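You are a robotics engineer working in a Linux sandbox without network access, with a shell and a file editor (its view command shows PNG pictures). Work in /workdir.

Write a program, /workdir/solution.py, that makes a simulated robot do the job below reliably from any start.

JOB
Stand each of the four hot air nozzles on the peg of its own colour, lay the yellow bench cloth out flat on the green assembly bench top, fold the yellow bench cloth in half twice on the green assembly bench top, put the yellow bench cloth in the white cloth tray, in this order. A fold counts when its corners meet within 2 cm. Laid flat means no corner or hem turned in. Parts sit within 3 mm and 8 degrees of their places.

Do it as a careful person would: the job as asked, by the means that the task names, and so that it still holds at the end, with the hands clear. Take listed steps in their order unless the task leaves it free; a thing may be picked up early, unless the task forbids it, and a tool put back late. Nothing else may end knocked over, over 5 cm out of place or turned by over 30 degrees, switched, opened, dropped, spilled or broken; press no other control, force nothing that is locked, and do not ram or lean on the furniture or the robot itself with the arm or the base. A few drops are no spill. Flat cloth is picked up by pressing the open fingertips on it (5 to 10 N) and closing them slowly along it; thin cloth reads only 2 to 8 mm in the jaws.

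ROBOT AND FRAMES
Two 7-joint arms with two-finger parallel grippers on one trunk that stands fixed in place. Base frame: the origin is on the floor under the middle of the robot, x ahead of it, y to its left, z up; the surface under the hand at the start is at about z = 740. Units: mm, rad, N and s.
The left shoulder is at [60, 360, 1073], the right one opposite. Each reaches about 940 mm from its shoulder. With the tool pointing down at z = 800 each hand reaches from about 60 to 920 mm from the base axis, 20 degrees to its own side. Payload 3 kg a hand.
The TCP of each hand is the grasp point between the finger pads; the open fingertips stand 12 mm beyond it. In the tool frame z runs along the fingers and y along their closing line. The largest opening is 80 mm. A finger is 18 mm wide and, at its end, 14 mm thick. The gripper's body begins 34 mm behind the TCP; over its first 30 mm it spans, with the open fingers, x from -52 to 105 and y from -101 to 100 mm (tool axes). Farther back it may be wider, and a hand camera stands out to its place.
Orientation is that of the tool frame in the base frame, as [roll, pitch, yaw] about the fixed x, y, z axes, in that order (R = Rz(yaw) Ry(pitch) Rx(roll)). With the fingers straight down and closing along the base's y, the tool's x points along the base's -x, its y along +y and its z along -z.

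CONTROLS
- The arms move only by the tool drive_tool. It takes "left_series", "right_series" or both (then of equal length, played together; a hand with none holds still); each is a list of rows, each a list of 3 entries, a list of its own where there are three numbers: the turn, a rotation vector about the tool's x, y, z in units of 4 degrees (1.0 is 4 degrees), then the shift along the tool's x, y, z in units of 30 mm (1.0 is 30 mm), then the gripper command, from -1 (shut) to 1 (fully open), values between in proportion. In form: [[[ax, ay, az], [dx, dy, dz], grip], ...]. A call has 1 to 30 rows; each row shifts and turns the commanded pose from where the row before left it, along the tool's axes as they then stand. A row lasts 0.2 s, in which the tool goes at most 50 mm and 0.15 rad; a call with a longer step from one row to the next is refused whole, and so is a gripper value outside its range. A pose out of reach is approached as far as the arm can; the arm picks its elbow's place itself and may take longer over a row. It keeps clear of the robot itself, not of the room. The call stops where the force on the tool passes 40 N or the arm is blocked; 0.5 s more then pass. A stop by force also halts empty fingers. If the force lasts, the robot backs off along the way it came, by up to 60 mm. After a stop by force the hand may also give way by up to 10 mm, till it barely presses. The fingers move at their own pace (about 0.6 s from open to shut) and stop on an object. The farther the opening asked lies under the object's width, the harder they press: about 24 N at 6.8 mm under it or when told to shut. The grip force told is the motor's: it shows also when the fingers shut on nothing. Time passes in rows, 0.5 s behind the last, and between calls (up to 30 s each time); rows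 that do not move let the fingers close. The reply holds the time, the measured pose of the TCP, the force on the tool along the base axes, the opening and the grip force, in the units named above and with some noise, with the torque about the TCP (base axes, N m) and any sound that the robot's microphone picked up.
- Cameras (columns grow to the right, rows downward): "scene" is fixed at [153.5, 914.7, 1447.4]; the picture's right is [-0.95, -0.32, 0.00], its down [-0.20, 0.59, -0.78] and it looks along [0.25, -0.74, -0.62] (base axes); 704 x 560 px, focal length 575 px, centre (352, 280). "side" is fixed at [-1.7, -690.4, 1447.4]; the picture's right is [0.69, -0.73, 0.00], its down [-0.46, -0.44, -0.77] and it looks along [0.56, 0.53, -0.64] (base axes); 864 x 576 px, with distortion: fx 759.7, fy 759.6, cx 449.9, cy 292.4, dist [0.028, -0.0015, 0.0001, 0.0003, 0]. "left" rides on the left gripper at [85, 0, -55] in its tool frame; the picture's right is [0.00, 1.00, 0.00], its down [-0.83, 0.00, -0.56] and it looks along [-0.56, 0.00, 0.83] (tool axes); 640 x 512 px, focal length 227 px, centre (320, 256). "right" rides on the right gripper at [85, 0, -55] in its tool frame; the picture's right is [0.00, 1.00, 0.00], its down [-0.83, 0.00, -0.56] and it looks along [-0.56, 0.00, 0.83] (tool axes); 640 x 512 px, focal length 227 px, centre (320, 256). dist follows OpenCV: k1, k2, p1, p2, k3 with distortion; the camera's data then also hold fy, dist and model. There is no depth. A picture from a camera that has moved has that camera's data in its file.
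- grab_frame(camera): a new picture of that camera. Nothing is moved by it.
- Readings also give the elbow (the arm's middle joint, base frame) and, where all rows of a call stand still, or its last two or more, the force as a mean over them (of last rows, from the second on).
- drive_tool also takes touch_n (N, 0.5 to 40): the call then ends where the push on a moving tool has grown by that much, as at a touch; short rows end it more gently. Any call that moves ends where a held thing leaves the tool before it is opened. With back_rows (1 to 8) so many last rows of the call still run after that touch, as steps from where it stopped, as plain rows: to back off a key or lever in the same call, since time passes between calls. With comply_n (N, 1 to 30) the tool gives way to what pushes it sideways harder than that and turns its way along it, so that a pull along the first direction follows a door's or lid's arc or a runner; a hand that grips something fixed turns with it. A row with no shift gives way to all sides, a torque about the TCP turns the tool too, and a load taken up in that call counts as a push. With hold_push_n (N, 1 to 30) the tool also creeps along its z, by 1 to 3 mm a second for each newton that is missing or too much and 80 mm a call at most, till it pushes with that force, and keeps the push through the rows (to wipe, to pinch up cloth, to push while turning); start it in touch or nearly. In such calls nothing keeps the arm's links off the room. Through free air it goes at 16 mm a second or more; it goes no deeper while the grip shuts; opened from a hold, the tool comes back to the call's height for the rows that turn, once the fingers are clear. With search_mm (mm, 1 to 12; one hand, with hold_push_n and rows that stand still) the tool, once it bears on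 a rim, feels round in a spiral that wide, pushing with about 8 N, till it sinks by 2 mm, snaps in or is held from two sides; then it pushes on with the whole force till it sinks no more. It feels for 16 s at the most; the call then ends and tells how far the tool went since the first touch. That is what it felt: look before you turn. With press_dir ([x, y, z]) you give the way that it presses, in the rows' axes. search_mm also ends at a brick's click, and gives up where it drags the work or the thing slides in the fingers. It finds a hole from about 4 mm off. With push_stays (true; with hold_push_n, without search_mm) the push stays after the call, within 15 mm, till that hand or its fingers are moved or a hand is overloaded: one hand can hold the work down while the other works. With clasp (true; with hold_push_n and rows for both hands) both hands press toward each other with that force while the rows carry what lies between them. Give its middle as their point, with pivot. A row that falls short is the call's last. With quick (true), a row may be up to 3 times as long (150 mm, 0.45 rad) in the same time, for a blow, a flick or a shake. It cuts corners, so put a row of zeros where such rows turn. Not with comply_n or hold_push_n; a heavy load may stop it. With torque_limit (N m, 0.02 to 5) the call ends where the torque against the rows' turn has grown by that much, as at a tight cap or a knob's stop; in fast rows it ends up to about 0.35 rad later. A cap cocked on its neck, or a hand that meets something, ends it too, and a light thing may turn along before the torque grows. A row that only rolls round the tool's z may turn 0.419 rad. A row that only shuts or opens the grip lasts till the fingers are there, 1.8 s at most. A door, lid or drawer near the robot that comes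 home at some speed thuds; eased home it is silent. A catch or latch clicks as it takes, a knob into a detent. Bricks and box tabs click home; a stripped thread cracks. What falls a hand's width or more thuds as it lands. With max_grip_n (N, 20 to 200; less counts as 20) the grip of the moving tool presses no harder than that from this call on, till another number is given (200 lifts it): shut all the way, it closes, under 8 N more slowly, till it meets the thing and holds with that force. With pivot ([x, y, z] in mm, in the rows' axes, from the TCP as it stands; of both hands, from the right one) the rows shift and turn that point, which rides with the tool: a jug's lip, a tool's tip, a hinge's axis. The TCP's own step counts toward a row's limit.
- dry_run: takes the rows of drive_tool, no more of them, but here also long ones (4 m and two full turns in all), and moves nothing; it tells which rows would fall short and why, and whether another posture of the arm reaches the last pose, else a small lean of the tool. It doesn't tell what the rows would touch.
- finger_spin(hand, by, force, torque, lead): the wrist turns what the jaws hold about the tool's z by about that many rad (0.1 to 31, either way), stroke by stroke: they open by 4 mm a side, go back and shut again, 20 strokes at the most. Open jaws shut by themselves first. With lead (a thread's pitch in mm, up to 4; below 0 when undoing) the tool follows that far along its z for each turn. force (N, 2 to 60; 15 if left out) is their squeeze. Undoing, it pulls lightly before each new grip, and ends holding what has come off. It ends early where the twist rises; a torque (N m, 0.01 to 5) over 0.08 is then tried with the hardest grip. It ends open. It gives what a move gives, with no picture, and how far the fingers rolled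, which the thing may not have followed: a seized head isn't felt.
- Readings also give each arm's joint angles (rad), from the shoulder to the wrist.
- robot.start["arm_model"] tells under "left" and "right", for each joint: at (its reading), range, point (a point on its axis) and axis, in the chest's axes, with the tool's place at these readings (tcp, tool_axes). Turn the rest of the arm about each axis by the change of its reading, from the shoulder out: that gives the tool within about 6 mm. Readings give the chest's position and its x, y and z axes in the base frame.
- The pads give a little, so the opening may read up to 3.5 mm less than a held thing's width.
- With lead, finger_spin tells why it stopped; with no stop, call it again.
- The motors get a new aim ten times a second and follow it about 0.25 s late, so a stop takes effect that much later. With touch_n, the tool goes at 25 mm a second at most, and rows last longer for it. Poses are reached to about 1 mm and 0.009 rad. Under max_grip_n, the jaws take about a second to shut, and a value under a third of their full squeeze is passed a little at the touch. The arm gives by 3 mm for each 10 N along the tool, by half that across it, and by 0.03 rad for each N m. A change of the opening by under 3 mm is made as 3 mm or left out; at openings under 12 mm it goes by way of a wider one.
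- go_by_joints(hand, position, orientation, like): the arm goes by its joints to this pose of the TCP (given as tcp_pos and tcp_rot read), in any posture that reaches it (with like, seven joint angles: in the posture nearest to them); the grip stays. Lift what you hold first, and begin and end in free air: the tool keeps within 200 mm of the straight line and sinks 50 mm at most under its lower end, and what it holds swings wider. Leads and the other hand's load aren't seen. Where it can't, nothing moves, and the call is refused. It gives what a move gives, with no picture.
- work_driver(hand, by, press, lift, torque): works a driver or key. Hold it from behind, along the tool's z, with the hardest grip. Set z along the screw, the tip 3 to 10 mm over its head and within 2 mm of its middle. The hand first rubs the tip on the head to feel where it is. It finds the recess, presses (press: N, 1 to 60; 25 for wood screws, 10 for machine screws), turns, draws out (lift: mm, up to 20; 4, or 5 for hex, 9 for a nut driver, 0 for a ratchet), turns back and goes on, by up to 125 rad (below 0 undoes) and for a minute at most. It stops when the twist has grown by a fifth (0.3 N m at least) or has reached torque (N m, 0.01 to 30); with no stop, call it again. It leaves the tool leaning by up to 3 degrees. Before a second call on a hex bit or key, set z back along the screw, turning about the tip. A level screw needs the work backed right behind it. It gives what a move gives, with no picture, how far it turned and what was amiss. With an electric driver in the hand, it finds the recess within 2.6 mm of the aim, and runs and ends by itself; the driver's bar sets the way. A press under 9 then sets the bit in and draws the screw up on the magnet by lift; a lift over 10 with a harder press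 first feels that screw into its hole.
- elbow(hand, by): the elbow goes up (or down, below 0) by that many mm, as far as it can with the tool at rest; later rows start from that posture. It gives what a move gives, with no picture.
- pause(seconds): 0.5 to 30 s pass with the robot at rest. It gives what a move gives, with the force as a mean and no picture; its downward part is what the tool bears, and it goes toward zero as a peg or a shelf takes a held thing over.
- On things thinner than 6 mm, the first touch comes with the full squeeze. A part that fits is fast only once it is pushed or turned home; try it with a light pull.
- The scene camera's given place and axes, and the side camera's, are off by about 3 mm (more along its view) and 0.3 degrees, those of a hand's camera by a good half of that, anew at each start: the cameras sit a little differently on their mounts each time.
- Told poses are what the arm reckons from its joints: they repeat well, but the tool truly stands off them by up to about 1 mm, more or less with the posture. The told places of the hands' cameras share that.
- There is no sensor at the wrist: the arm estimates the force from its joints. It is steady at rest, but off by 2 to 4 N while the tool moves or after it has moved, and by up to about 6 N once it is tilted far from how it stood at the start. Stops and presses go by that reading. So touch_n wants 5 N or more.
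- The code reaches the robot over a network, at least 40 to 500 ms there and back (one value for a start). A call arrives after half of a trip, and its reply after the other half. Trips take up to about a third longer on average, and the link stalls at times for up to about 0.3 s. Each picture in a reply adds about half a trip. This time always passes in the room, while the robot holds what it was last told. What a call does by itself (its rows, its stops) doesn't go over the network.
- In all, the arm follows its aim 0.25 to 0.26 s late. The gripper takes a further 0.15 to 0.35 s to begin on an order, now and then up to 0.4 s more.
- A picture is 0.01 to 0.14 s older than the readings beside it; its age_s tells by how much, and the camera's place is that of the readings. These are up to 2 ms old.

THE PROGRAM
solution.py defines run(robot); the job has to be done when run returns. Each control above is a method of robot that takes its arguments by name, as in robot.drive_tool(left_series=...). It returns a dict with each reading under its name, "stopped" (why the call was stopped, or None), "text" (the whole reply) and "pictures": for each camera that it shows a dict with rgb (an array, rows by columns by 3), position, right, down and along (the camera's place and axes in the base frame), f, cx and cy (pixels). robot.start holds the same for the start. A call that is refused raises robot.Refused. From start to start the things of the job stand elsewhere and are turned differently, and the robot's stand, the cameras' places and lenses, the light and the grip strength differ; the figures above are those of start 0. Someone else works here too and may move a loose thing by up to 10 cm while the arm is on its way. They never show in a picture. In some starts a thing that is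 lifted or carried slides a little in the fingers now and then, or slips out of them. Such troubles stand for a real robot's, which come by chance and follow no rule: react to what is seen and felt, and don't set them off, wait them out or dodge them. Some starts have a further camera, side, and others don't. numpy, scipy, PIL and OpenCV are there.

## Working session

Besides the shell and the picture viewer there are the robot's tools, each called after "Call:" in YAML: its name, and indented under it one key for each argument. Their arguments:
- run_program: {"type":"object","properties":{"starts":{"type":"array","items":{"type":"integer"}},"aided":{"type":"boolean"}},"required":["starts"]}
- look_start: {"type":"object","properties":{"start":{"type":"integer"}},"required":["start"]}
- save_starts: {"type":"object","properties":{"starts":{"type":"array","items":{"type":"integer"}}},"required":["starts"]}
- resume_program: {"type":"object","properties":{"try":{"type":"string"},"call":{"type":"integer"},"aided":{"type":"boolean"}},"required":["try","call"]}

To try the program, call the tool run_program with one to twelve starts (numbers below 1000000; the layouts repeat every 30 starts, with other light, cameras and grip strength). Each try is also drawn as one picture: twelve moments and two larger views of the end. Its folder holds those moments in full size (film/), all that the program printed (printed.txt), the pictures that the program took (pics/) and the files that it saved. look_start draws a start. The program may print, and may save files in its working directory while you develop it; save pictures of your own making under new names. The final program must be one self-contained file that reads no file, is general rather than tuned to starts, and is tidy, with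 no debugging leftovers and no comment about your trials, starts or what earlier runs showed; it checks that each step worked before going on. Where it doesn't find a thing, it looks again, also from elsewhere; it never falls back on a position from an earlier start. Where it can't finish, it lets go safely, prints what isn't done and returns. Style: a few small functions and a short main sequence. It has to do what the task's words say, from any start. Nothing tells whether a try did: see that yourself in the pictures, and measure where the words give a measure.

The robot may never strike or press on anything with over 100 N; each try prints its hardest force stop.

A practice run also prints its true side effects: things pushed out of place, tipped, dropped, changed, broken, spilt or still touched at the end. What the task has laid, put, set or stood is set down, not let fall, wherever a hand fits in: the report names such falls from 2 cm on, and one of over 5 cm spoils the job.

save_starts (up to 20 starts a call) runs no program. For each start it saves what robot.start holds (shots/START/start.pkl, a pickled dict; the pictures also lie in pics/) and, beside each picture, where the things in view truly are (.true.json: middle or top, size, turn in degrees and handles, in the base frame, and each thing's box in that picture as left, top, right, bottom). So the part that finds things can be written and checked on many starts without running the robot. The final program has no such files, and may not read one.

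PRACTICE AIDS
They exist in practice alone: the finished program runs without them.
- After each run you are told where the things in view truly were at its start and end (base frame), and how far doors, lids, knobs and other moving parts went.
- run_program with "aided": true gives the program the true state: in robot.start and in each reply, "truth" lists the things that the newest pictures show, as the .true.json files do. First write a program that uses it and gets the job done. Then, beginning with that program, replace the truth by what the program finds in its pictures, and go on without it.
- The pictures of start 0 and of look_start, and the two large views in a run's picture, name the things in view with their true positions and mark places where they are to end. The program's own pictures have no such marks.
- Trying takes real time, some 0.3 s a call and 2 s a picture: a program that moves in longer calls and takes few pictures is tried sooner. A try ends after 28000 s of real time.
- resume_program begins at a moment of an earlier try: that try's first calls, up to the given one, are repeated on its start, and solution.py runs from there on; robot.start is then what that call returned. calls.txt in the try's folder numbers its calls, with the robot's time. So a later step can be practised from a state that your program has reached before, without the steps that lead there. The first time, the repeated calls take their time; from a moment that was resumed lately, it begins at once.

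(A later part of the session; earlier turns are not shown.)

```bash
cd /workdir && wc -l src/*.py && cat src/e_cloth_do.py
```

```text
   280 src/a_rig.py
   222 src/b_noz_see.py
   169 src/c_noz_do.py
   153 src/d_cloth_see.py
    52 src/dbg.py
   436 src/e_cloth_do.py
    28 src/f_main.py
    13 src/x1.py
    31 src/x10.py
    22 src/x11.py
    29 src/x12.py
    26 src/x13.py
     7 src/x14.py
     7 src/x15.py
    15 src/x16.py
    16 src/x17.py
    14 src/x18.py
    15 src/x19.py
     7 src/x2.py
    13 src/x20.py
    18 src/x21.py
     7 src/x22.py
    27 src/x23.py
    19 src/x24.py
    11 src/x25.py
     2 src/x26.py
    49 src/x27.py
    18 src/x28.py
    51 src/x29.py
    32 src/x3.py
    85 src/x30.py
    23 src/x31.py
    28 src/x32.py
    21 src/x33.py
    26 src/x34.py
    30 src/x4.py
    52 src/x5.py
    38 src/x6.py
    44 src/x7.py
    10 src/x8.py
    48 src/x9.py
  2194 total


# ---------------------------------------------------------------- handling cloth

OTHER = {"left": "right", "right": "left"}
OUTWARD = {"left": -90.0, "right": 90.0}
TOUCH_Z = BENCH_Z + 12
SIDE_INSET, HEM_INSET, LONG_SPAN = 14.0, 29.0, 340.0
ONE_LAYER, TWO_LAYERS = 0.7, 3.3


class Grip(NamedTuple):
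    """Where a hand pinches, how it slides as it closes, and the least opening that shows a catch."""
    pose: Pose
    slide: np.ndarray
    least: float = ONE_LAYER


class Lane(NamedTuple):
    """The free strip of bench between the panel and the tray, and balls for what stands beside it."""
    near: float
    y: float
    tray: Tray
    balls: np.ndarray

    def point(self, x, y=0.0, z=BENCH_Z):
        return vec(self.near + x, self.y + y, z)

    def allows(self, hand, pose):
        """Whether the hand reaches this grip, with nothing but cloth under it or between its fingers."""
        in_reach = 280 < length((pose.p - SHOULDER[hand])[:2]) < 797
        return in_reach and all(clearance(pose.but(jaw=jaw), self.balls) > 3 for jaw in (pose.jaw, 0))

    def fit(self, grips):
        """The grips, tilted where a camera has to clear something, or None if one of them cannot be taken."""
        fitted = {hand: grip._replace(pose=grip.pose.but(tilt=tilt)) for hand, grip in grips.items()
                  for tilt in (-20, -10, 0) if self.allows(hand, grip.pose.but(tilt=tilt))}
        return fitted if len(fitted) == len(grips) else None


def look_down(rig, hand, place):
    rig.travel(hand, Pose(place, OUTWARD[hand], -8))
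    return rig.look(hand)


def park(rig, hand):
    place = vec(470, 520 * SIDE[hand], 1000)
    if length(rig.aim[hand].p - place) > 10:
        rig.travel(hand, Pose(place, OUTWARD[hand]))


def find_tray(rig, near):
    """The tray and a view of it, looking from further places if need be."""
    for shift in ((0, 0, 0), (0, -150, 40), (0, 130, 40), (150, 0, 40), (-130, 0, 40)):
        view = look_down(rig, "left", at_height(near, 1100) + shift)
        if tray := fit_tray(view):
            return tray, view
    raise Trouble("the tray was not found")


def find_lane(rig, site):
    tray, view = find_tray(rig, site.panel.point(0, 680))
    green = view.sample(view.bench.astype(np.float32), MAP[:, ::10]).mean(1)
    front = MAP[np.argmax(green > 0.5 * green.max()), 0, 0]
    racked = [Nozzle(colour, site.rack.peg(colour), UP) for colour in TUBE_RADIUS]
    balls = np.r_[obstacles(site, racked), [(*(place - 7 * UP), 7) for place in tray.rim(-3)]]
    return Lane(max(front + 15, 350), (site.panel.point(0, 110)[1] + tray.rim()[:, 1].min()) / 2, tray, balls)


def find_cloth(rig, lane):
    """The cloth as seen from above its middle, looking from further places if need be."""
    park(rig, "right")
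    for x, y in ((210, 0), (210, 280), (100, -180), (380, 100)):
        if patch := cloth_patch(look_down(rig, "left", lane.point(x, y, 1100))):
            centred = length((patch.middle - lane.point(x, y))[:2]) < 140
            return patch if centred else cloth_patch(look_down(rig, "left", at_height(patch.middle, 1100))) or patch
    raise Trouble("the cloth was not found")


def ridge_grip(hand, place, direction, jaw=36):
    """A grip that raises a ridge in the cloth, running this way from the place."""
    return Grip(Pose(at_height(place, TOUCH_Z), wrap(bearing(direction), OUTWARD[hand]), jaw=jaw), 2 * direction)


def corner_grip(hand, corner, along, inside):
    """A grip just inside a corner that raises a ridge along one of its hems; the cloth lies on the inside's side of that."""
    inward = np.cross(UP, along) * np.sign(np.cross(along, inside)[2])
    return ridge_grip(hand, corner + HEM_INSET * inward + SIDE_INSET * along, along)


def hem_grips(patch, corners):
    """Grips on both corners of a hem. On a long one, both cameras face the robot."""
    grips = {hand: corner_grip(hand, corner, unit(at_height(corners[OTHER[hand]] - corner, 0)), patch.middle - corner)
             for hand, corner in corners.items()}
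    if length(corners["left"] - corners["right"]) < LONG_SPAN:
        return grips
    return {hand: grip._replace(pose=grip.pose.but(yaw=wrap(grip.pose.yaw, 0, 180))) for hand, grip in grips.items()}


def tip_grips(hand, patch, index):
    """The grips that suit a tip of the outline: along a hem if it is a square corner, else straight into the cloth."""
    tip, legs = patch.outline[index], patch.legs(index)
    inward = unit(patch.cells[np.linalg.norm(patch.cells - tip, axis=1) < 55].mean(0) - tip)
    square = abs(legs[0] @ legs[1]) < 0.35
    grips = [corner_grip(hand, tip - inward, leg, inward) for leg in legs if square]
    return sorted(grips, key=lambda grip: abs(grip.pose.yaw)) + [ridge_grip(hand, tip + 30 * inward, inward, 44)]


def hold(rig, paths):
    """Moves hands that hold the cloth, and tells if one of them has lost it or was held up."""
    rig.move(paths)
    for hand, poses in paths.items():
        if not rig.holds(hand) or length(rig.measured(hand).p - poses[-1].p) > 25:
            raise Slipped


def hover(rig, poses):
    """Brings the hands just over these poses, and aims on from where they truly are."""
    rig.move({hand: [pose.at_height(z, step=45) for z in (850, 780)] for hand, pose in poses.items()})
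    rig.aim |= {hand: rig.measured(hand) for hand in poses}
    if any(length((rig.aim[hand].p - pose.p)[:2]) > 8 for hand, pose in poses.items()):
        raise Slipped


def nip(rig, hand, grip):
    """Presses the open fingertips on the cloth and closes them along it; if they catch too little, again with another push."""
    for push in (7, 5, 10, 7):
        pose = rig.aim[hand]
        rig.go(hand, *[pose] * 4, *(pose.moved(min(row / 4, 1) * grip.slide, jaw=0) for row in range(1, 7)), hold_push_n=push)
        if rig.opening(hand) > 6 or rig.aim[hand].jaw:
            rig.go(hand, *[rig.aim[hand].moved(3 * UP, jaw=0)] * 5)
        if rig.opening(hand) > grip.least:
            return
        rig.go(hand, *[rig.aim[hand].moved(-grip.slide, jaw=grip.pose.jaw)] * 3)
    raise Slipped


def pinch(rig, grips):
    """Takes these grips, the right hand's first, and lifts what the hands have."""
    hover(rig, {hand: grip.pose for hand, grip in grips.items()})
    rig.move({hand: [grip.pose.at_height(760, step=8)] for hand, grip in grips.items()}, touch_n=12)
    for hand in sorted(grips, key=SIDE.get):
        nip(rig, hand, grips[hand])
    hold(rig, {hand: [rig.aim[hand].moved(25 * UP, step=13)] for hand in grips})
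    rig.aim |= {hand: rig.measured(hand) for hand in grips}


def lift_off(pose, hand):
    return pose.moved(25 * UP, step=13), eased(Pose(pose.p + 100 * UP, pose.yaw, jaw=pose.jaw), hand)


def release(rig, hands, shift=np.zeros(3), jaw=40):
    """Opens the hands while they shift, and takes them up."""
    opened = {hand: rig.aim[hand].moved(shift, jaw=jaw, step=8) for hand in hands}
    rig.move({hand: [pose, pose, pose.moved(shift / 4 + 40 * UP, step=15), eased(Pose(pose.p + 100 * UP, pose.yaw, jaw=jaw), hand)]
              for hand, pose in opened.items()})


def put_down(rig, lane):
    """Lets go and takes the hands away; cloth that hangs from the last one is first lowered in the lane's middle."""
    for hand in sorted(HANDS, key=rig.holds):
        pose = rig.aim[hand]
        if rig.holds(hand) and not rig.holds(OTHER[hand]) and pose.p[2] > 810:
            places = at_height(pose.p, 1100), lane.point(200, 0, 1100), lane.point(200, 0, 790)
            rig.go(hand, *(eased(Pose(place, pose.yaw, jaw=0), hand) for place in places))
        release(rig, [hand])
        park(rig, hand)


def hand_line(rig):
    """The middle, length and turn of the line from the right hand to the left."""
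    left, right = rig.aim["left"].p, rig.aim["right"].p
    return (left + right) / 2, length((left - right)[:2]), wrap(bearing(left - right) - 90)


def carry_line(rig, span, places, end_turn=0.0, step=40):
    """Carries the cloth in both hands, this far apart, through places of their middle; it turns on the first leg.

    A hand that is held high on the other arm's side leans clear of that arm."""
    middle, _, turn = hand_line(rig)
    yaws = {hand: wrap(OUTWARD[hand], rig.aim[hand].yaw - turn, 180) if span > LONG_SPAN else OUTWARD[hand] for hand in HANDS}
    paths = {hand: [] for hand in HANDS}
    for end in places:
        pieces = int(np.ceil(max(abs(end_turn - turn) / 20, length(end - middle) / 160, 1)))
        for share, hand in product(np.arange(1, pieces + 1) / pieces, HANDS):
            angle = turn + share * (end_turn - turn)
            place = middle + share * (end - middle) + SIDE[hand] * span / 2 * heading(angle + 90)
            lean = np.clip((-SIDE[hand] * place[1] - 50) / 4.5, 0, 40) * np.clip((place[2] - 800) / 120, 0, 1)
            paths[hand].append(eased(Pose(place, angle + yaws[hand], jaw=0, step=step), hand, lean))
        middle, turn = end, end_turn
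    hold(rig, paths)


def stretch(rig, most):
    """Parts the hands until the cloth between them is taut, to this span at most, and returns the span to keep."""
    more = (most - hand_line(rig)[1]) / 2
    rig.move({hand: [rig.aim[hand].moved(vec(0, more * SIDE[hand], 0), step=6)] for hand in HANDS}, touch_n=5)
    return hand_line(rig)[1] - 8


def landing(end, ahead, hang, drag):
    """The way down for cloth that hangs so far: a curve to the end that keeps it taut and drags its tail."""
    shares = np.linspace(1, (end[2] - TOUCH_Z) / hang, 5)
    backs = (hang + drag) * (shares + shares ** 2) / 2
    places = [at_height(end - (back - backs[-1] + 20) * ahead, TOUCH_Z + share * hang) for share, back in zip(shares, backs)]
    return [places[0] + 30 * UP - 8 * ahead, *places, end]


# ---------------------------------------------------------------- laying the cloth flat

def take_tip(rig, lane, patch, outwardness, hands):
    """Pinches the outermost tip that one of these hands can get at, and returns that hand."""
    for index in np.argsort(-outwardness)[::8]:
        index = patch.sharpest(index)
        for hand in sorted(hands, key=lambda hand: SIDE[hand] * (lane.y - patch.outline[index, 1])):
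            if grips := next(filter(None, (lane.fit({hand: grip}) for grip in tip_grips(hand, patch, index))), None):
                if OTHER[hand] in hands:
                    park(rig, OTHER[hand])
                pinch(rig, grips)
                return hand
    raise Slipped


def trail(rig, lane, holder):
    """Hangs the cloth from one hand and trails it on the bench. Returns what lies there, and the way to its tail."""
    side = SIDE[holder]
    ahead = heading(38 * side)
    for end, hang, drag, least in ((lane.point(450, 230 * side, 900), 490, 160, 220), (lane.point(310, 120 * side, 850), 320, 90, 165)):
        places = [lane.point(150, 0, 1050), *landing(end, ahead, hang, drag)]
        hold(rig, {holder: [eased(Pose(place, -140 * side, jaw=0), holder) for place in places]})
        patch = cloth_patch(look_down(rig, OTHER[holder], lane.point(170, -20 * side, 1040) - (490 - hang) * ahead / 2))
        if patch and (end - patch.extreme(-ahead)) @ ahead > least:
            return patch, -ahead
        park(rig, OTHER[holder])
    raise Slipped


def take_diagonal(rig, lane, patch, favoured):
    """Passes the cloth from hand to hand, each taking the corner farthest from the other, until they hold opposite ones."""
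    offsets = patch.outline - patch.middle
    holder = take_tip(rig, lane, patch, np.linalg.norm(offsets, axis=1) + offsets @ favoured, HANDS)
    for least in (350, 330, 310, 290):
        patch, tailwards = trail(rig, lane, holder)
        taker = take_tip(rig, lane, patch, patch.outline @ tailwards, [OTHER[holder]])
        if hand_line(rig)[1] > least:
            return
        rig.go(holder, eased(Pose(at_height(rig.aim[holder].p, 785) - (30, 55 * SIDE[holder], 0), rig.aim[holder].yaw, jaw=0), holder))
        release(rig, [holder])
        park(rig, holder)
        holder = taker
    raise Slipped


def take_short_hem(rig, lane):
    """Lays the cloth down doubled along its held diagonal, and moves one hand to the corner next to the other's."""
    mover, keeper = HANDS if lane.y > 0 else HANDS[::-1]
    rig.move({hand: [eased(Pose(lane.point(330, 170 * SIDE[hand], 1050), OUTWARD[hand], jaw=0), hand)] for hand in HANDS})
    carry_line(rig, stretch(rig, 460), landing(lane.point(70, 0, 795), heading(180), 250, 45))
    rig.go(mover, rig.aim[mover].but(p=lane.point(70, 175 * SIDE[mover], 770)))
    release(rig, [mover])
    patch = cloth_patch(look_down(rig, mover, lane.point(230, 60 * SIDE[mover], 1060)))
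    if not patch:
        raise Slipped
    corners = {mover: patch.extreme(heading(27 * SIDE[keeper])), keeper: rig.aim[keeper].p}
    grips = lane.fit({mover: hem_grips(patch, corners)[mover]})
    if not grips:
        raise Slipped
    pinch(rig, grips)


def best_hem(lane, patch, last):
    """Grips on the neatest side that the hands can take, rather not one parallel to the last, and its bearing."""
    for flaw, direction, right, left in sorted(patch.sides(), key=lambda side: side[0] + 25 * ((side[1] - last) % 180 == 0)):
        if flaw < 60 and abs(patch.box.turn) < 40 and (grips := lane.fit(hem_grips(patch, {"left": left, "right": right}))):
            return grips, direction
    return None


def spread(rig, lane, direction, slack=False):
    """Lifts the cloth by its held hem and draws it out this way along the lane, the other face up."""
    middle, span, turn = hand_line(rig)
    ahead, end_turn = heading(direction), direction if direction % 180 else 0
    hang, span = (CLOTH_SHORT if direction % 180 else CLOTH_LONG) - HEM_INSET, np.clip(span, 200, 250) if slack else span + 3
    places = landing(lane.point(217, 0, 766) + ((hang - HEM_INSET) / 2 - 20) * ahead, ahead, hang, 25)
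    carry_line(rig, span, [at_height(middle, 850)], turn)
    carry_line(rig, span, [places[0] + 40 * ahead - 20 * UP], end_turn)
    carry_line(rig, stretch(rig, 272) if slack else span, places, end_turn)
    release(rig, HANDS, 15 * ahead, 50)


def sweep_open(rig, lane, edge, way, depth, gap):
    """Skims shut fingertips out over the cloth; they catch a flap that lies on top, raise it and lay it down outside."""
    hand = "left" if edge[1] > lane.y else "right"
    profile = ((-depth - 28, 0), (4 - depth, 0), (14 - depth, 0.4), (6, 0.4), (depth, 0), (depth + 14, 0))
    for yaw in (45, 0, 90, -45, -90):
        path = [eased(Pose(edge + (out - 11) * way, -SIDE[hand] * yaw, jaw=0, step=8), hand).touching(BENCH_Z + gap + rise * depth)
                for out, rise in profile]
        if all(clearance(pose, lane.balls) > 1 for pose in path):
            park(rig, OTHER[hand])
            hover(rig, {hand: path[0]})
            rig.go(hand, *path, *lift_off(path[-1], hand))
            return


def smooth(rig, lane, patch):
    """Draws one end outwards under shut fingertips that wipe out to its corners, which pulls out wrinkles."""
    end = int(patch.middle[0] < lane.near + 230)
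    outward, aside = (2 * end - 1) * heading(patch.box.turn), heading(patch.box.turn + 90)
    paths = {}
    for hand, corner in zip(("right", "left"), patch.quad[end]):
        place = patch.edge(corner - 60 * outward - 36 * SIDE[hand] * aside, outward) - 12 * outward
        places = [place + out * outward + wide * SIDE[hand] * aside for out, wide in ((0, 0), (30, 3), (36, 46))]
        wipe = [eased(Pose(place, patch.box.turn + OUTWARD[hand], jaw=0, step=8), hand).touching(BENCH_Z) for place in places]
        paths[hand] = [wipe[0].moved(6 * UP), wipe[0].but(step=2), *wipe[1:], *lift_off(wipe[-1], hand)]
    hover(rig, {hand: path[0] for hand, path in paths.items()})
    rig.move(paths)


def open_flaps(rig, lane, held):
    """Opens the hem that was held; if little else is amiss, also the other flaps and the wrinkles. Returns the cloth."""
    patch = find_cloth(rig, lane)
    for facing, least, gap in ((0.9, 0.0, 4), (-1.1, 0.87, 3)):
        flaps = sorted((flap for flap in patch.flaps() if flap[1] @ heading(held) > facing), key=lambda flap: -lane.y * flap[0][1])
        if patch.share > least and 0 < len(flaps) < 7:
            for flap in flaps[:None if patch.share > 0.8 else 1]:
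                sweep_open(rig, lane, *flap, gap)
            patch = find_cloth(rig, lane)
    if patch.share > 0.92 and not patch.is_flat() and not any(patch.ears()):
        smooth(rig, lane, patch)
        patch = find_cloth(rig, lane)
    return patch


def lay_flat(rig, lane, patch):
    """Spreads the cloth by one side after another until it lies flat; a heap has to yield a short hem first."""
    held, spreads = 180, 0
    for attempt in range(24):
        if patch.is_flat() and lane.fit(middle_grips(patch)):
            return patch
        try:
            if spreads < 5 and patch.share > 0.55 and (hem := best_hem(lane, patch, held)):
                held, spreads = wrap(hem[1] + 180), spreads + 1
                pinch(rig, hem[0])
                spread(rig, lane, held)
            else:
                held, spreads = 180, 0
                take_diagonal(rig, lane, patch, min(attempt, 1) * 0.3 * heading(137 * attempt))
                take_short_hem(rig, lane)
                spread(rig, lane, held, slack=True)
            patch = open_flaps(rig, lane, held)
        except Slipped:
            put_down(rig, lane)
            patch = find_cloth(rig, lane)
    raise Trouble("the cloth could not be laid flat")


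# ---------------------------------------------------------------- folding and stowing

def middle_grips(patch, inset=17, ahead=1):
    """Grips on the two long sides, so far ahead of their middles."""
    right, left = patch.quad.mean(0) + ahead * heading(patch.box.turn)
    across = unit(left - right)
    return {hand: ridge_grip(hand, patch.edge((left + right) / 2, way) - inset * way, -way)
            for hand, way in (("left", across), ("right", -across))}


def double_grips(patch):
    """Grips for the second fold. The right hand is at the two loose hems and has to catch both."""
    return {hand: Grip(grip.pose, np.zeros(3), TWO_LAYERS if hand == "right" else ONE_LAYER)
            for hand, grip in middle_grips(patch, 12, 0).items()}


def crease_grip(patch, depth=22):
    """A grip on the middle of the second fold: one finger stays so deep on the cloth while the other turns its edge up."""
    out, jaw = heading(wrap(patch.box.turn + 90, 45, 180)), depth + 10
    place = at_height(patch.edge(patch.middle, out) - (depth - jaw / 2) * out, TOUCH_Z)
    return {"left": Grip(Pose(place, bearing(out) - 90, roll=-2, jaw=jaw), (2 - jaw / 2) * out, TWO_LAYERS)}


def fold(rig, grips, hang, end, direction):
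    """Lifts the cloth by its middle line until the halves hang together, and draws it down on its side."""
    pinch(rig, grips)
    middle, span, turn = hand_line(rig)
    places = landing(end, heading(direction), hang, 50)
    carry_line(rig, span + 3, [at_height(middle, places[0][2])], turn, 30)
    carry_line(rig, span + 3, places, wrap(direction, 0, 180), 30)
    release(rig, HANDS, 8 * heading(direction))


def fold_once(rig, lane, grips):
    fold(rig, grips, CLOTH_LONG / 2, lane.point(137, 71, 764), 120)


def fold_again(rig, lane, grips):
    fold(rig, grips, CLOTH_SHORT / 2, lane.point(280, 15, 765), 30)


def tow_path(start, tray, hitch=160):
    """The hand's poses that take the tail of the folded cloth along a smooth curve, and its front over the rim."""
    end, ways = tray.point(0, 62, 768), vec(heading(start.yaw + 90), heading(tray.turn + 90))
    tails = vec(start.p, end) - hitch * ways
    curve = CubicHermiteSpline((0, 1), tails, length(tails[1] - tails[0]) * ways)
    for share in np.linspace(0, 1, 13)[1:]:
        way = unit(curve(share, 1))
        place = curve(share) + hitch * way
        z = np.interp((place - end) @ ways[1], (-255, -195, -90, 0), (775, 830, 830, end[2]))
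        yield eased(Pose(at_height(place, z), wrap(bearing(way) - 90), jaw=0, step=25), "left")


def stow(rig, lane, grips):
    """Tows the folded cloth into the tray by its second fold."""
    tray, _ = find_tray(rig, lane.tray.point(0, 0, 0))
    pinch(rig, grips)
    hold(rig, {"left": list(tow_path(rig.aim["left"], tray))})
    release(rig, ["left"], jaw=26)


def put_cloth_away(rig, site):
    """Goes by what the cloth looks like: flat, it is folded and then stowed; after a mishap it is laid out anew."""
    lane = find_lane(rig, site)
    steps = ((middle_grips, fold_once), (double_grips, fold_again), (crease_grip, stow))
    folds = -1
    for _ in range(24):
        patch = find_cloth(rig, lane)
        if folds == 2 and patch.middle[1] > lane.y + 200:
            lane = find_lane(rig, site)
            if lane.tray.holds(patch):
                return
        folds = next((count for count in (1, 2) if count <= folds + 1 and patch.is_folded(count)), 0)
        if not folds or not lane.fit(steps[folds][0](patch)):
            folds, patch = 0, lay_flat(rig, lane, patch)
        try:
            steps[folds][1](rig, lane, lane.fit(steps[folds][0](patch)))
        except Slipped:
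            put_down(rig, lane)
    raise Trouble("the cloth could not be folded and put in the tray")
```

View /workdir/view/a.png

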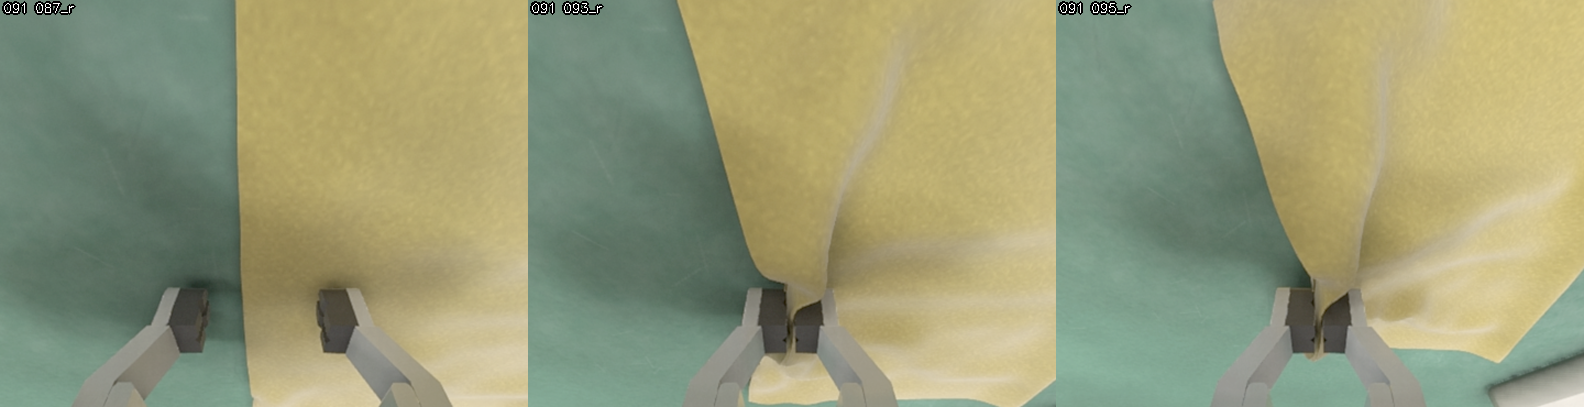

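```bash
cd /workdir && cat src/a_rig.py && cat src/d_cloth_see.py
```

```text
"""Stand four nozzles on their pegs, spread a cloth, fold it twice and put it in the tray.

Lengths are in mm and angles in degrees, in the robot's base frame.
"""
from contextlib import suppress
from functools import cached_property
from itertools import product
from typing import NamedTuple

import cv2
import numpy as np
from scipy import ndimage
from scipy.interpolate import CubicHermiteSpline
from scipy.optimize import least_squares
from scipy.spatial.transform import Rotation

BENCH_Z = 740.0
BENCH_TINT = np.array([-0.33, 0.0, -0.20], np.float32)
HANDS = ("left", "right")
SIDE = {"left": 1, "right": -1}
UP = np.array([0.0, 0.0, 1.0])


class Trouble(Exception):
    """A step could not be carried out."""


class Slipped(Exception):
    """A grip missed or was lost; the step can be tried again."""


def vec(*values):
    return np.array(values, float)


def unit(v):
    return np.asarray(v, float) / max(np.linalg.norm(v), 1e-9)


def length(v):
    return float(np.linalg.norm(v))


def heading(angle):
    """The level unit vector at this angle from the x axis."""
    return vec(np.cos(np.radians(angle)), np.sin(np.radians(angle)), 0)


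def bearing(v):
    return float(np.degrees(np.arctan2(v[1], v[0])))


def wrap(angle, middle=0.0, period=360.0):
    return (angle - middle + period / 2) % period - period / 2 + middle


def at_height(p, z):
    return vec(p[0], p[1], z)


# ---------------------------------------------------------------- moving

FINGERS_DOWN = np.diag([-1.0, 1.0, -1.0])
SHOULDER = {"left": vec(60, 360, 1073), "right": vec(60, -360, 1073)}


class Pose(NamedTuple):
    """A hand's aim. At yaw 0 its camera is on the robot's side; tilt lowers the camera."""
    p: np.ndarray
    yaw: float = 0.0
    tilt: float = 0.0
    roll: float = 0.0
    jaw: float = 80.0
    step: float = 45.0

    @property
    def axes(self):
        turn = Rotation.from_euler("ZYX", [self.yaw, -self.tilt, self.roll], degrees=True)
        return turn.as_matrix() @ FINGERS_DOWN

    def but(self, **changes):
        return self._replace(**changes)

    def moved(self, shift, **changes):
        return self._replace(p=self.p + shift, **changes)

    def backed(self, distance, **changes):
        return self.moved(-distance * self.axes[:, 2], **changes)

    def at_height(self, z, **changes):
        return self._replace(p=at_height(self.p, z), **changes)

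    def touching(self, z):
        """The pose at the height where the lowest edge of its fingertips is at z."""
        return self.at_height(z + abs(self.axes[2]) @ (9, self.jaw / 2 + 14, 12))

    def towards(self, other, share):
        return Pose(*(a + (b - a) * share for a, b in zip(self, other)))


def eased(pose, hand="right", least=0):
    """Leans a pose that the arm could not reach upright: inwards near its shoulder, outwards far from it."""
    out = pose.p - SHOULDER[hand]
    far, leans = length(out[:2]), np.radians(np.arange(60))
    wrist = np.hypot(far - 210 * np.sin(leans) - 88 * np.cos(leans), out[2] + 210 * np.cos(leans) - 88 * np.sin(leans))
    lean = max(least, np.argmax(wrist <= max(690, wrist.min()))) - np.clip((300 - far) / 3.5, 0, 25)
    tilt, roll, _ = lean * heading(bearing(out) - pose.yaw)
    return pose.but(tilt=pose.tilt + tilt, roll=pose.roll + roll)


def rows_needed(start, end):
    turn = length([end.yaw - start.yaw, end.tilt - start.tilt, end.roll - start.roll])
    return int(np.ceil(max(length(end.p - start.p) / end.step, turn / min(7.5, end.step / 2), 1)))


def row_between(start, end):
    turn = Rotation.from_matrix(start.axes.T @ end.axes).as_rotvec(degrees=True)
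    shift = start.axes.T @ (end.p - start.p)
    return [(turn / 4).tolist(), (shift / 30).tolist(), float(np.clip(end.jaw / 40 - 1, -1, 1))]


class Rig:
    """Moves the hands through lists of poses and keeps the latest readings."""

    def __init__(self, robot):
        self.robot = robot
        self.reading = robot.start
        self.aim = {hand: Pose(None) for hand in HANDS}
        self.mount = {hand: np.zeros(6) for hand in HANDS}
        for hand in HANDS:
            self.aim[hand] = self.measured(hand)

    def measured(self, hand):
        axes = Rotation.from_euler("xyz", self.reading[hand + "_tcp_rot"]).as_matrix()
        yaw, pitch, roll = Rotation.from_matrix(axes @ FINGERS_DOWN).as_euler("ZYX", degrees=True)
        aim = self.aim[hand]
        return Pose(vec(*self.reading[hand + "_tcp_pos"]), wrap(yaw, aim.yaw), -pitch, roll, aim.jaw)

    def opening(self, hand):
        return self.reading[hand + "_opening"]

    def holds(self, hand):
        return self.aim[hand].jaw == 0 and self.opening(hand) > 0.7

    def track(self, paths):
        """Every hand's pose, row by row, from its present aim along its path."""
        track = {hand: [self.aim[hand]] for hand in paths}
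        for leg in zip(*paths.values()):
            starts = [track[hand][-1] for hand in paths]
            count = max(map(rows_needed, starts, leg))
            for hand, start, end in zip(paths, starts, leg):
                track[hand] += [start.towards(end, (i + 1) / count) for i in range(count)]
        return track

    def move(self, paths, **options):
        """Follows the paths together. Returns why it ended early, or None."""
        track = self.track(paths)
        for first in range(0, len(next(iter(track.values()))) - 1, 30):
            part = {hand: poses[first:first + 31] for hand, poses in track.items()}
            series = {hand + "_series": list(map(row_between, poses, poses[1:])) for hand, poses in part.items()}
            self.reading = self.robot.drive_tool(**series, **options)
            reason = self.reading["stopped"] or next((key for key in self.reading if "out of reach" in key), None)
            for hand, poses in part.items():
                self.aim[hand] = poses[-1].but(step=45.0)
                if reason or "hold_push_n" in options:
                    self.aim[hand] = self.measured(hand)
            if reason:
                return reason
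        return None

    def go(self, hand, *poses, **options):
        return self.move({hand: poses}, **options)

    def travel(self, hand, pose):
        """Takes an empty hand to a pose in free air, and sets its elbow upright if that has drifted aside."""
        pose = eased(pose, hand)
        self.go(hand, pose)
        if abs(self.reading[hand + "_joint angles"][2]) > 0.5:
            swing = bearing(pose.p - SHOULDER[hand])
            shoulder, wrist = -SIDE[hand] * np.radians([swing, swing - pose.yaw])
            turn = Rotation.from_matrix(pose.axes).as_euler("xyz")
            with suppress(self.robot.Refused):
                self.reading = self.robot.go_by_joints(hand=hand, position=pose.p.tolist(), orientation=turn.tolist(),
                                                       like=[float(shoulder), 0, 0, 2.2, 0, 1, float(wrist)])
                self.aim[hand] = pose

    def look(self, hand):
        return View(self.robot.grab_frame(camera=hand)["pictures"][hand], self.mount[hand])


# ---------------------------------------------------------------- seeing

def bench_green(logs):
    return (logs[..., 0] - logs[..., 1] < -0.15) & (logs[..., 2] - logs[..., 1] < -0.05)


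class View:
    """A picture with its camera; mount corrects the camera's place and turn in its own axes."""

    def __init__(self, picture, mount=np.zeros(6)):
        self.picture = picture
        self.rgb = np.ascontiguousarray(picture["rgb"])
        axes = np.array([picture["right"], picture["down"], picture["along"]], float).T
        self.place = vec(*picture["position"]) + axes @ mount[:3]
        self.axes = axes @ Rotation.from_rotvec(mount[3:], degrees=True).as_matrix()
        self.focal = picture["f"]
        self.centre = vec(picture["cx"], picture["cy"]) - 0.5

    def pixel(self, points):
        local = (np.asarray(points, float) - self.place) @ self.axes
        return self.centre + self.focal * local[..., :2] / np.maximum(local[..., 2:], 1e-3)

    def ray(self, pixels):
        flat = (np.asarray(pixels, float) - self.centre) / self.focal
        return np.concatenate([flat, np.ones_like(flat[..., :1])], -1) @ self.axes.T

    def on_level(self, pixels, z):
        rays = self.ray(pixels)
        return self.place + rays * (z - self.place[2]) / np.minimum(rays[..., 2:], -1e-6)

    @cached_property
    def logs(self):
        """Log red, green and blue, balanced so that the green bench top has its usual tint."""
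        logs = np.log(cv2.GaussianBlur(self.rgb.astype(np.float32), (0, 0), 0.8) + 6)
        tints = (logs - logs[..., 1:2])[bench_green(logs)]
        return logs + BENCH_TINT - np.median(tints, 0) if len(tints) > 15000 else logs

    @cached_property
    def bench(self):
        return bench_green(self.logs)

    @cached_property
    def cues(self):
        """How strongly each pixel looks like each collar colour, or like metal, from -1 to 1."""
        red, green, blue = np.moveaxis(self.logs, -1, 0)
        coarse = np.clip(self.logs[::2, ::2] * 44, 0, 255).astype(np.uint8)
        ground = cv2.resize(cv2.medianBlur(coarse, 41), red.shape[::-1]) / np.float32(44)
        blue_bench = ndimage.maximum_filter(ground[..., 2] - ground[..., 0], 41) > 0.4
        yellow_hue = np.minimum(red - green + 0.1, green - red + 0.45)
        green_hue = np.minimum(green - blue, green - red) - 0.2
        cues = {"red": np.minimum(red - green - 0.45, green - blue + 0.3),
                "yellow": np.minimum(green - blue - 0.6, 2 * yellow_hue) - 9 * ndimage.maximum_filter(self.cloth, 9),
                "green": 2 * np.minimum(green - (red + blue) / 2 - 0.36, green_hue),
                "blue": np.minimum(blue - red - np.where(blue_bench, 0.66, 0.4), blue - green - 0.1)}
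        change = self.logs - ground
        strange = np.linalg.norm(change - 0.85 * change.mean(-1, keepdims=True), axis=-1)
        cues["metal"] = np.minimum(2.5 * (strange - 0.1), -np.max(list(cues.values()), 0))
        return {name: np.clip(cue / 0.15, -1, 1) for name, cue in cues.items()}

    @cached_property
    def cloth(self):
        """The pixels of the patches of cloth yellow that are larger than a nozzle or run out of the picture."""
        red, green, blue = np.moveaxis(self.logs, -1, 0)
        yellow = (green - blue > 0.42) & (red - green > -0.08) & (red - green < 0.5)
        core = ndimage.binary_opening(yellow, np.ones((3, 3)))
        _, patches, stats, middles = cv2.connectedComponentsWithStats(core.astype(np.uint8))
        left, top, width, _, pixels = stats.T
        large = (self.area(middles, pixels, BENCH_Z + 15) > 1300) | (left == 0) | (top == 0) | (left + width == red.shape[1])
        sheen = (green - blue > 0.24) & (red - green > -0.08)
        return ndimage.binary_fill_holes(ndimage.binary_dilation(core & large[patches], iterations=4, mask=sheen & ~self.bench))

    def area(self, middles, pixels, z):
        """The area, square to the line of sight, of patches of so many pixels that lie at this height."""
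        depths = (self.on_level(middles, z) - self.place) @ self.axes[:, 2]
        return pixels * (depths / self.focal) ** 2 / np.linalg.norm(self.ray(middles), axis=-1)

    def sample(self, image, points, outside=0.0):
        """The image's values where the points show; outside where the hand hides them."""
        columns, rows = np.moveaxis(self.pixel(points), -1, 0)
        values = ndimage.map_coordinates(image, [rows, columns], order=1, cval=outside)
        hidden = (rows > 430) | ((rows > 312) & (np.abs(columns - self.centre[0]) > 75))
        return np.where(hidden, outside, values)


def blobs(view, colour, z, least, most):
    """The middle pixels of the patches of a colour whose area, taken at this height, lies between the bounds."""
    mask = ndimage.binary_opening(view.cues[colour] > -0.3, np.ones((3, 3)))
    _, _, stats, middles = cv2.connectedComponentsWithStats(mask.astype(np.uint8))
    areas = view.area(middles[1:], stats[1:, cv2.CC_STAT_AREA], z)
    return middles[1:][(areas > least) & (areas < most)]


# ---------------------------------------------------------------- finding the cloth and the tray

CLOTH_LONG, CLOTH_SHORT = 420.0, 300.0
TRAY_LONG, TRAY_SHORT, TRAY_RIM_Z, TRAY_FLOOR_Z = 285.0, 215.0, 770.0, 744.0
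MAP_ORIGIN = vec(200, -450, BENCH_Z + 2)
MAP = MAP_ORIGIN + np.moveaxis(np.indices((850, 1100, 1))[..., 0], 0, -1)


class Box(NamedTuple):
    long: float
    short: float
    turn: float


class Patch:
    """The cloth as it shows on the bench: its cells and its outline, both a millimetre apart."""

    def __init__(self, mask):
        columns, rows = cv2.findContours(mask.astype(np.uint8), cv2.RETR_EXTERNAL, cv2.CHAIN_APPROX_NONE)[0][0][:, 0].T
        outline = ndimage.gaussian_filter1d(MAP[rows, columns], 1.5, axis=0, mode="wrap")
        run = np.cumsum(np.linalg.norm(outline - np.roll(outline, 1, 0), axis=1))
        self.outline = outline[np.searchsorted(run, np.arange(run[-1]))]
        self.cells = MAP[mask]
        self.middle = self.cells.mean(0)
        self.share = len(self.cells) / (CLOTH_LONG * CLOTH_SHORT)

    @cached_property
    def box(self):
        """The smallest rectangle round the cloth, with the bearing of its long side."""
        _, (first, second), turn = cv2.minAreaRect(self.outline[:, :2].astype(np.float32))
        return Box(max(first, second), min(first, second), wrap(turn + 90 * (second > first), 0, 180))

    def extreme(self, direction):
        reach = self.outline @ direction
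        return self.outline[reach > reach.max() - 1].mean(0)

    @cached_property
    def quad(self):
        """The outermost places towards the box's four corners, as [near, far] by [right, left]."""
        return vec(*([self.extreme(heading(self.box.turn + angle)) for angle in end] for end in ((-135, 135), (-45, 45))))

    def bluntness(self, corner):
        """How far a corner lies inside the point where the two sides next to it would meet."""
        ways = [way * np.sign((corner - self.middle) @ way) for way in (heading(self.box.turn), heading(self.box.turn + 90))]
        reaches = [(self.edge(corner - 55 * one - 55 * other, one) - corner) @ one for one, other in (ways, ways[::-1])]
        return sum(reaches) / np.sqrt(2)

    def edge(self, start, direction):
        """Where a line from inside leaves the cloth."""
        offsets = self.outline - start
        ahead = offsets[(np.abs(np.cross(offsets, direction)[:, 2]) < 12) & (offsets @ direction > 0)] @ direction
        return start + ahead.sum() / max(len(ahead), 1) * direction

    def sharpest(self, index):
        """The index of the outline's most pointed place near this one."""
        before, here, after = (self.outline.take(index + np.arange(-12, 13) + shift, 0, mode="wrap") for shift in (-25, 0, 25))
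        return (index - 12 + np.linalg.norm(before + after - 2 * here, axis=1).argmax()) % len(self.outline)

    def legs(self, index):
        """The ways that the outline takes from its point of this index, forwards and backwards."""
        return [unit(np.subtract(*self.outline.take(index + way * np.array([50, 8]), 0, mode="wrap"))) for way in (1, -1)]

    def sides(self):
        """Each side's flaw as a straight, whole hem, its bearing from the middle, and its ends for the right and left hand."""
        (near_right, near_left), (far_right, far_left) = self.quad
        for direction, right, left in ((0, far_right, far_left), (180, near_right, near_left),
                                       (90, near_left, far_left), (-90, far_right, near_right)):
            gaps = np.linalg.norm(np.linspace(right, left, 20)[:, None] - self.outline, axis=-1).min(1)
            whole = CLOTH_LONG if direction % 180 else CLOTH_SHORT
            out = heading(self.box.turn + direction)
            ends = [end + 0.7 * np.clip(self.bluntness(end) - 3, 0, 20) * out for end in (right, left)]
            yield gaps.max() + abs(length(left - right) - (whole - 5)), direction, *ends

    def flaps(self):
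        """Where something may be turned in: the edge, the way out there and the flap's depth."""
        for turn, whole, count in ((self.box.turn, CLOTH_LONG, 2), (self.box.turn + 90, CLOTH_SHORT, 3)):
            way, offsets = heading(turn), self.cells @ heading(turn + 90)
            for offset in np.linspace(offsets.min() + 32, offsets.max() - 32, count):
                strip = self.cells[np.abs(offsets - offset) < 1]
                first, last = strip[np.argsort(strip @ way)[[0, -1]]]
                if length(last - first) < whole - 15:
                    yield from ((first, -way, 26), (last, way, 26))
        yield from self.ears()

    def ears(self):
        for corner, angle in zip(self.quad.reshape(4, 3), (-135, 135, -45, 45)):
            if 7 < self.bluntness(corner) < 50:
                yield corner, heading(self.box.turn + angle), max(self.bluntness(corner), 18)

    def is_flat(self):
        taut = self.box.long > CLOTH_LONG - 2 and all(flaw < 13 for flaw, *_ in self.sides())
        return taut and self.is_folded(0) and not any(self.flaps())

    def is_folded(self, folds):
        """Whether the outline is that of the cloth lying flat after so many folds, with nothing turned in or astray."""
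        long, short = (CLOTH_LONG, CLOTH_SHORT, CLOTH_LONG / 2, CLOTH_SHORT / 2)[folds:folds + 2]
        lengths = np.linalg.norm(self.quad[1] - self.quad[0], axis=-1)
        widths = np.linalg.norm(self.quad[:, 1] - self.quad[:, 0], axis=-1)
        full = lengths.min() > long - 15 and widths.min() > short - 15 and self.share > 0.965 / 2 ** folds
        return full and self.box.long < long + 18 and self.box.short < short + (15, 13, 14)[folds]


def cloth_patch(view):
    """The largest patch of cloth in the view, or None."""
    mask = view.sample(view.cloth.astype(np.float32), MAP) > 0.5
    count, labels, stats, _ = cv2.connectedComponentsWithStats(mask.astype(np.uint8))
    areas = stats[1:, cv2.CC_STAT_AREA]
    return Patch(labels == 1 + areas.argmax()) if count > 1 and areas.max() > 3000 else None


class Tray(NamedTuple):
    """The tray's middle and the bearing of its long side."""
    x: float
    y: float
    turn: float

    def point(self, x, y, z):
        return vec(self.x, self.y, z) + x * heading(self.turn) + y * heading(self.turn + 90)

    def holds(self, patch):
        """Whether the cloth lies inside the rim and still has the size that two folds gave it."""
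        offsets = (patch.outline - self.point(0, 0, 0)) @ vec(heading(self.turn), heading(self.turn + 90)).T
        inside = (np.abs(offsets) < (TRAY_LONG / 2 + 4, TRAY_SHORT / 2 + 4)).all()
        return inside and patch.share > 0.235 and patch.box.long < CLOTH_LONG / 2 + 20 and patch.box.short < CLOTH_SHORT / 2 + 16

    def rim(self, margin=0.0):
        """Places all round the rim, so far outside it."""
        corners = vec([1, 1], [1, -1], [-1, -1], [-1, 1], [1, 1]) * (TRAY_LONG / 2 + margin, TRAY_SHORT / 2 + margin)
        local = np.concatenate([np.linspace(a, b, 24, endpoint=False) for a, b in zip(corners, corners[1:])])
        return vec(self.x, self.y, TRAY_RIM_Z) + local @ vec(heading(self.turn), heading(self.turn + 90))


def fit_tray(view):
    """The tray, if the view shows a white rim of its size with darker or coloured things outside."""
    red, green, blue = np.moveaxis(view.logs, -1, 0)
    level = np.median(red[view.bench]) if view.bench.any() else np.inf
    white = np.clip(np.minimum.reduce([red - level - 0.35, red - green + 0.13, blue - green + 0.35]) / 0.1, -1, 1)

    def score(guesses, margins=(4, 12)):
        rims = vec(*([Tray(*guess).rim(sign * margin) for sign in (-1, 1) for margin in margins] for guess in guesses))
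        inside, outside = np.split(view.sample(white, rims), 2, axis=1)
        return (inside - outside).mean((1, 2)) / 2

    _, _, stats, middles = cv2.connectedComponentsWithStats((white > 0).astype(np.uint8))
    places = view.on_level(middles[1:][stats[1:, cv2.CC_STAT_AREA] > 3000], TRAY_RIM_Z)
    guesses = [(x + dx, y + dy, turn) for x, y, _ in places for dx, dy in product((-30, 0, 30), repeat=2) for turn in range(-90, 90, 15)]
    if not guesses:
        return None
    rough, _ = climb(lambda g: score(g, (8, 20, 35)), vec(*guesses), vec(20, 20, 8), -np.inf, np.inf)
    best, match = climb(score, rough[None], vec(8, 8, 3), -np.inf, np.inf)
    return Tray(best[0], best[1], wrap(best[2], 0, 180)) if match > 0.55 else None
```

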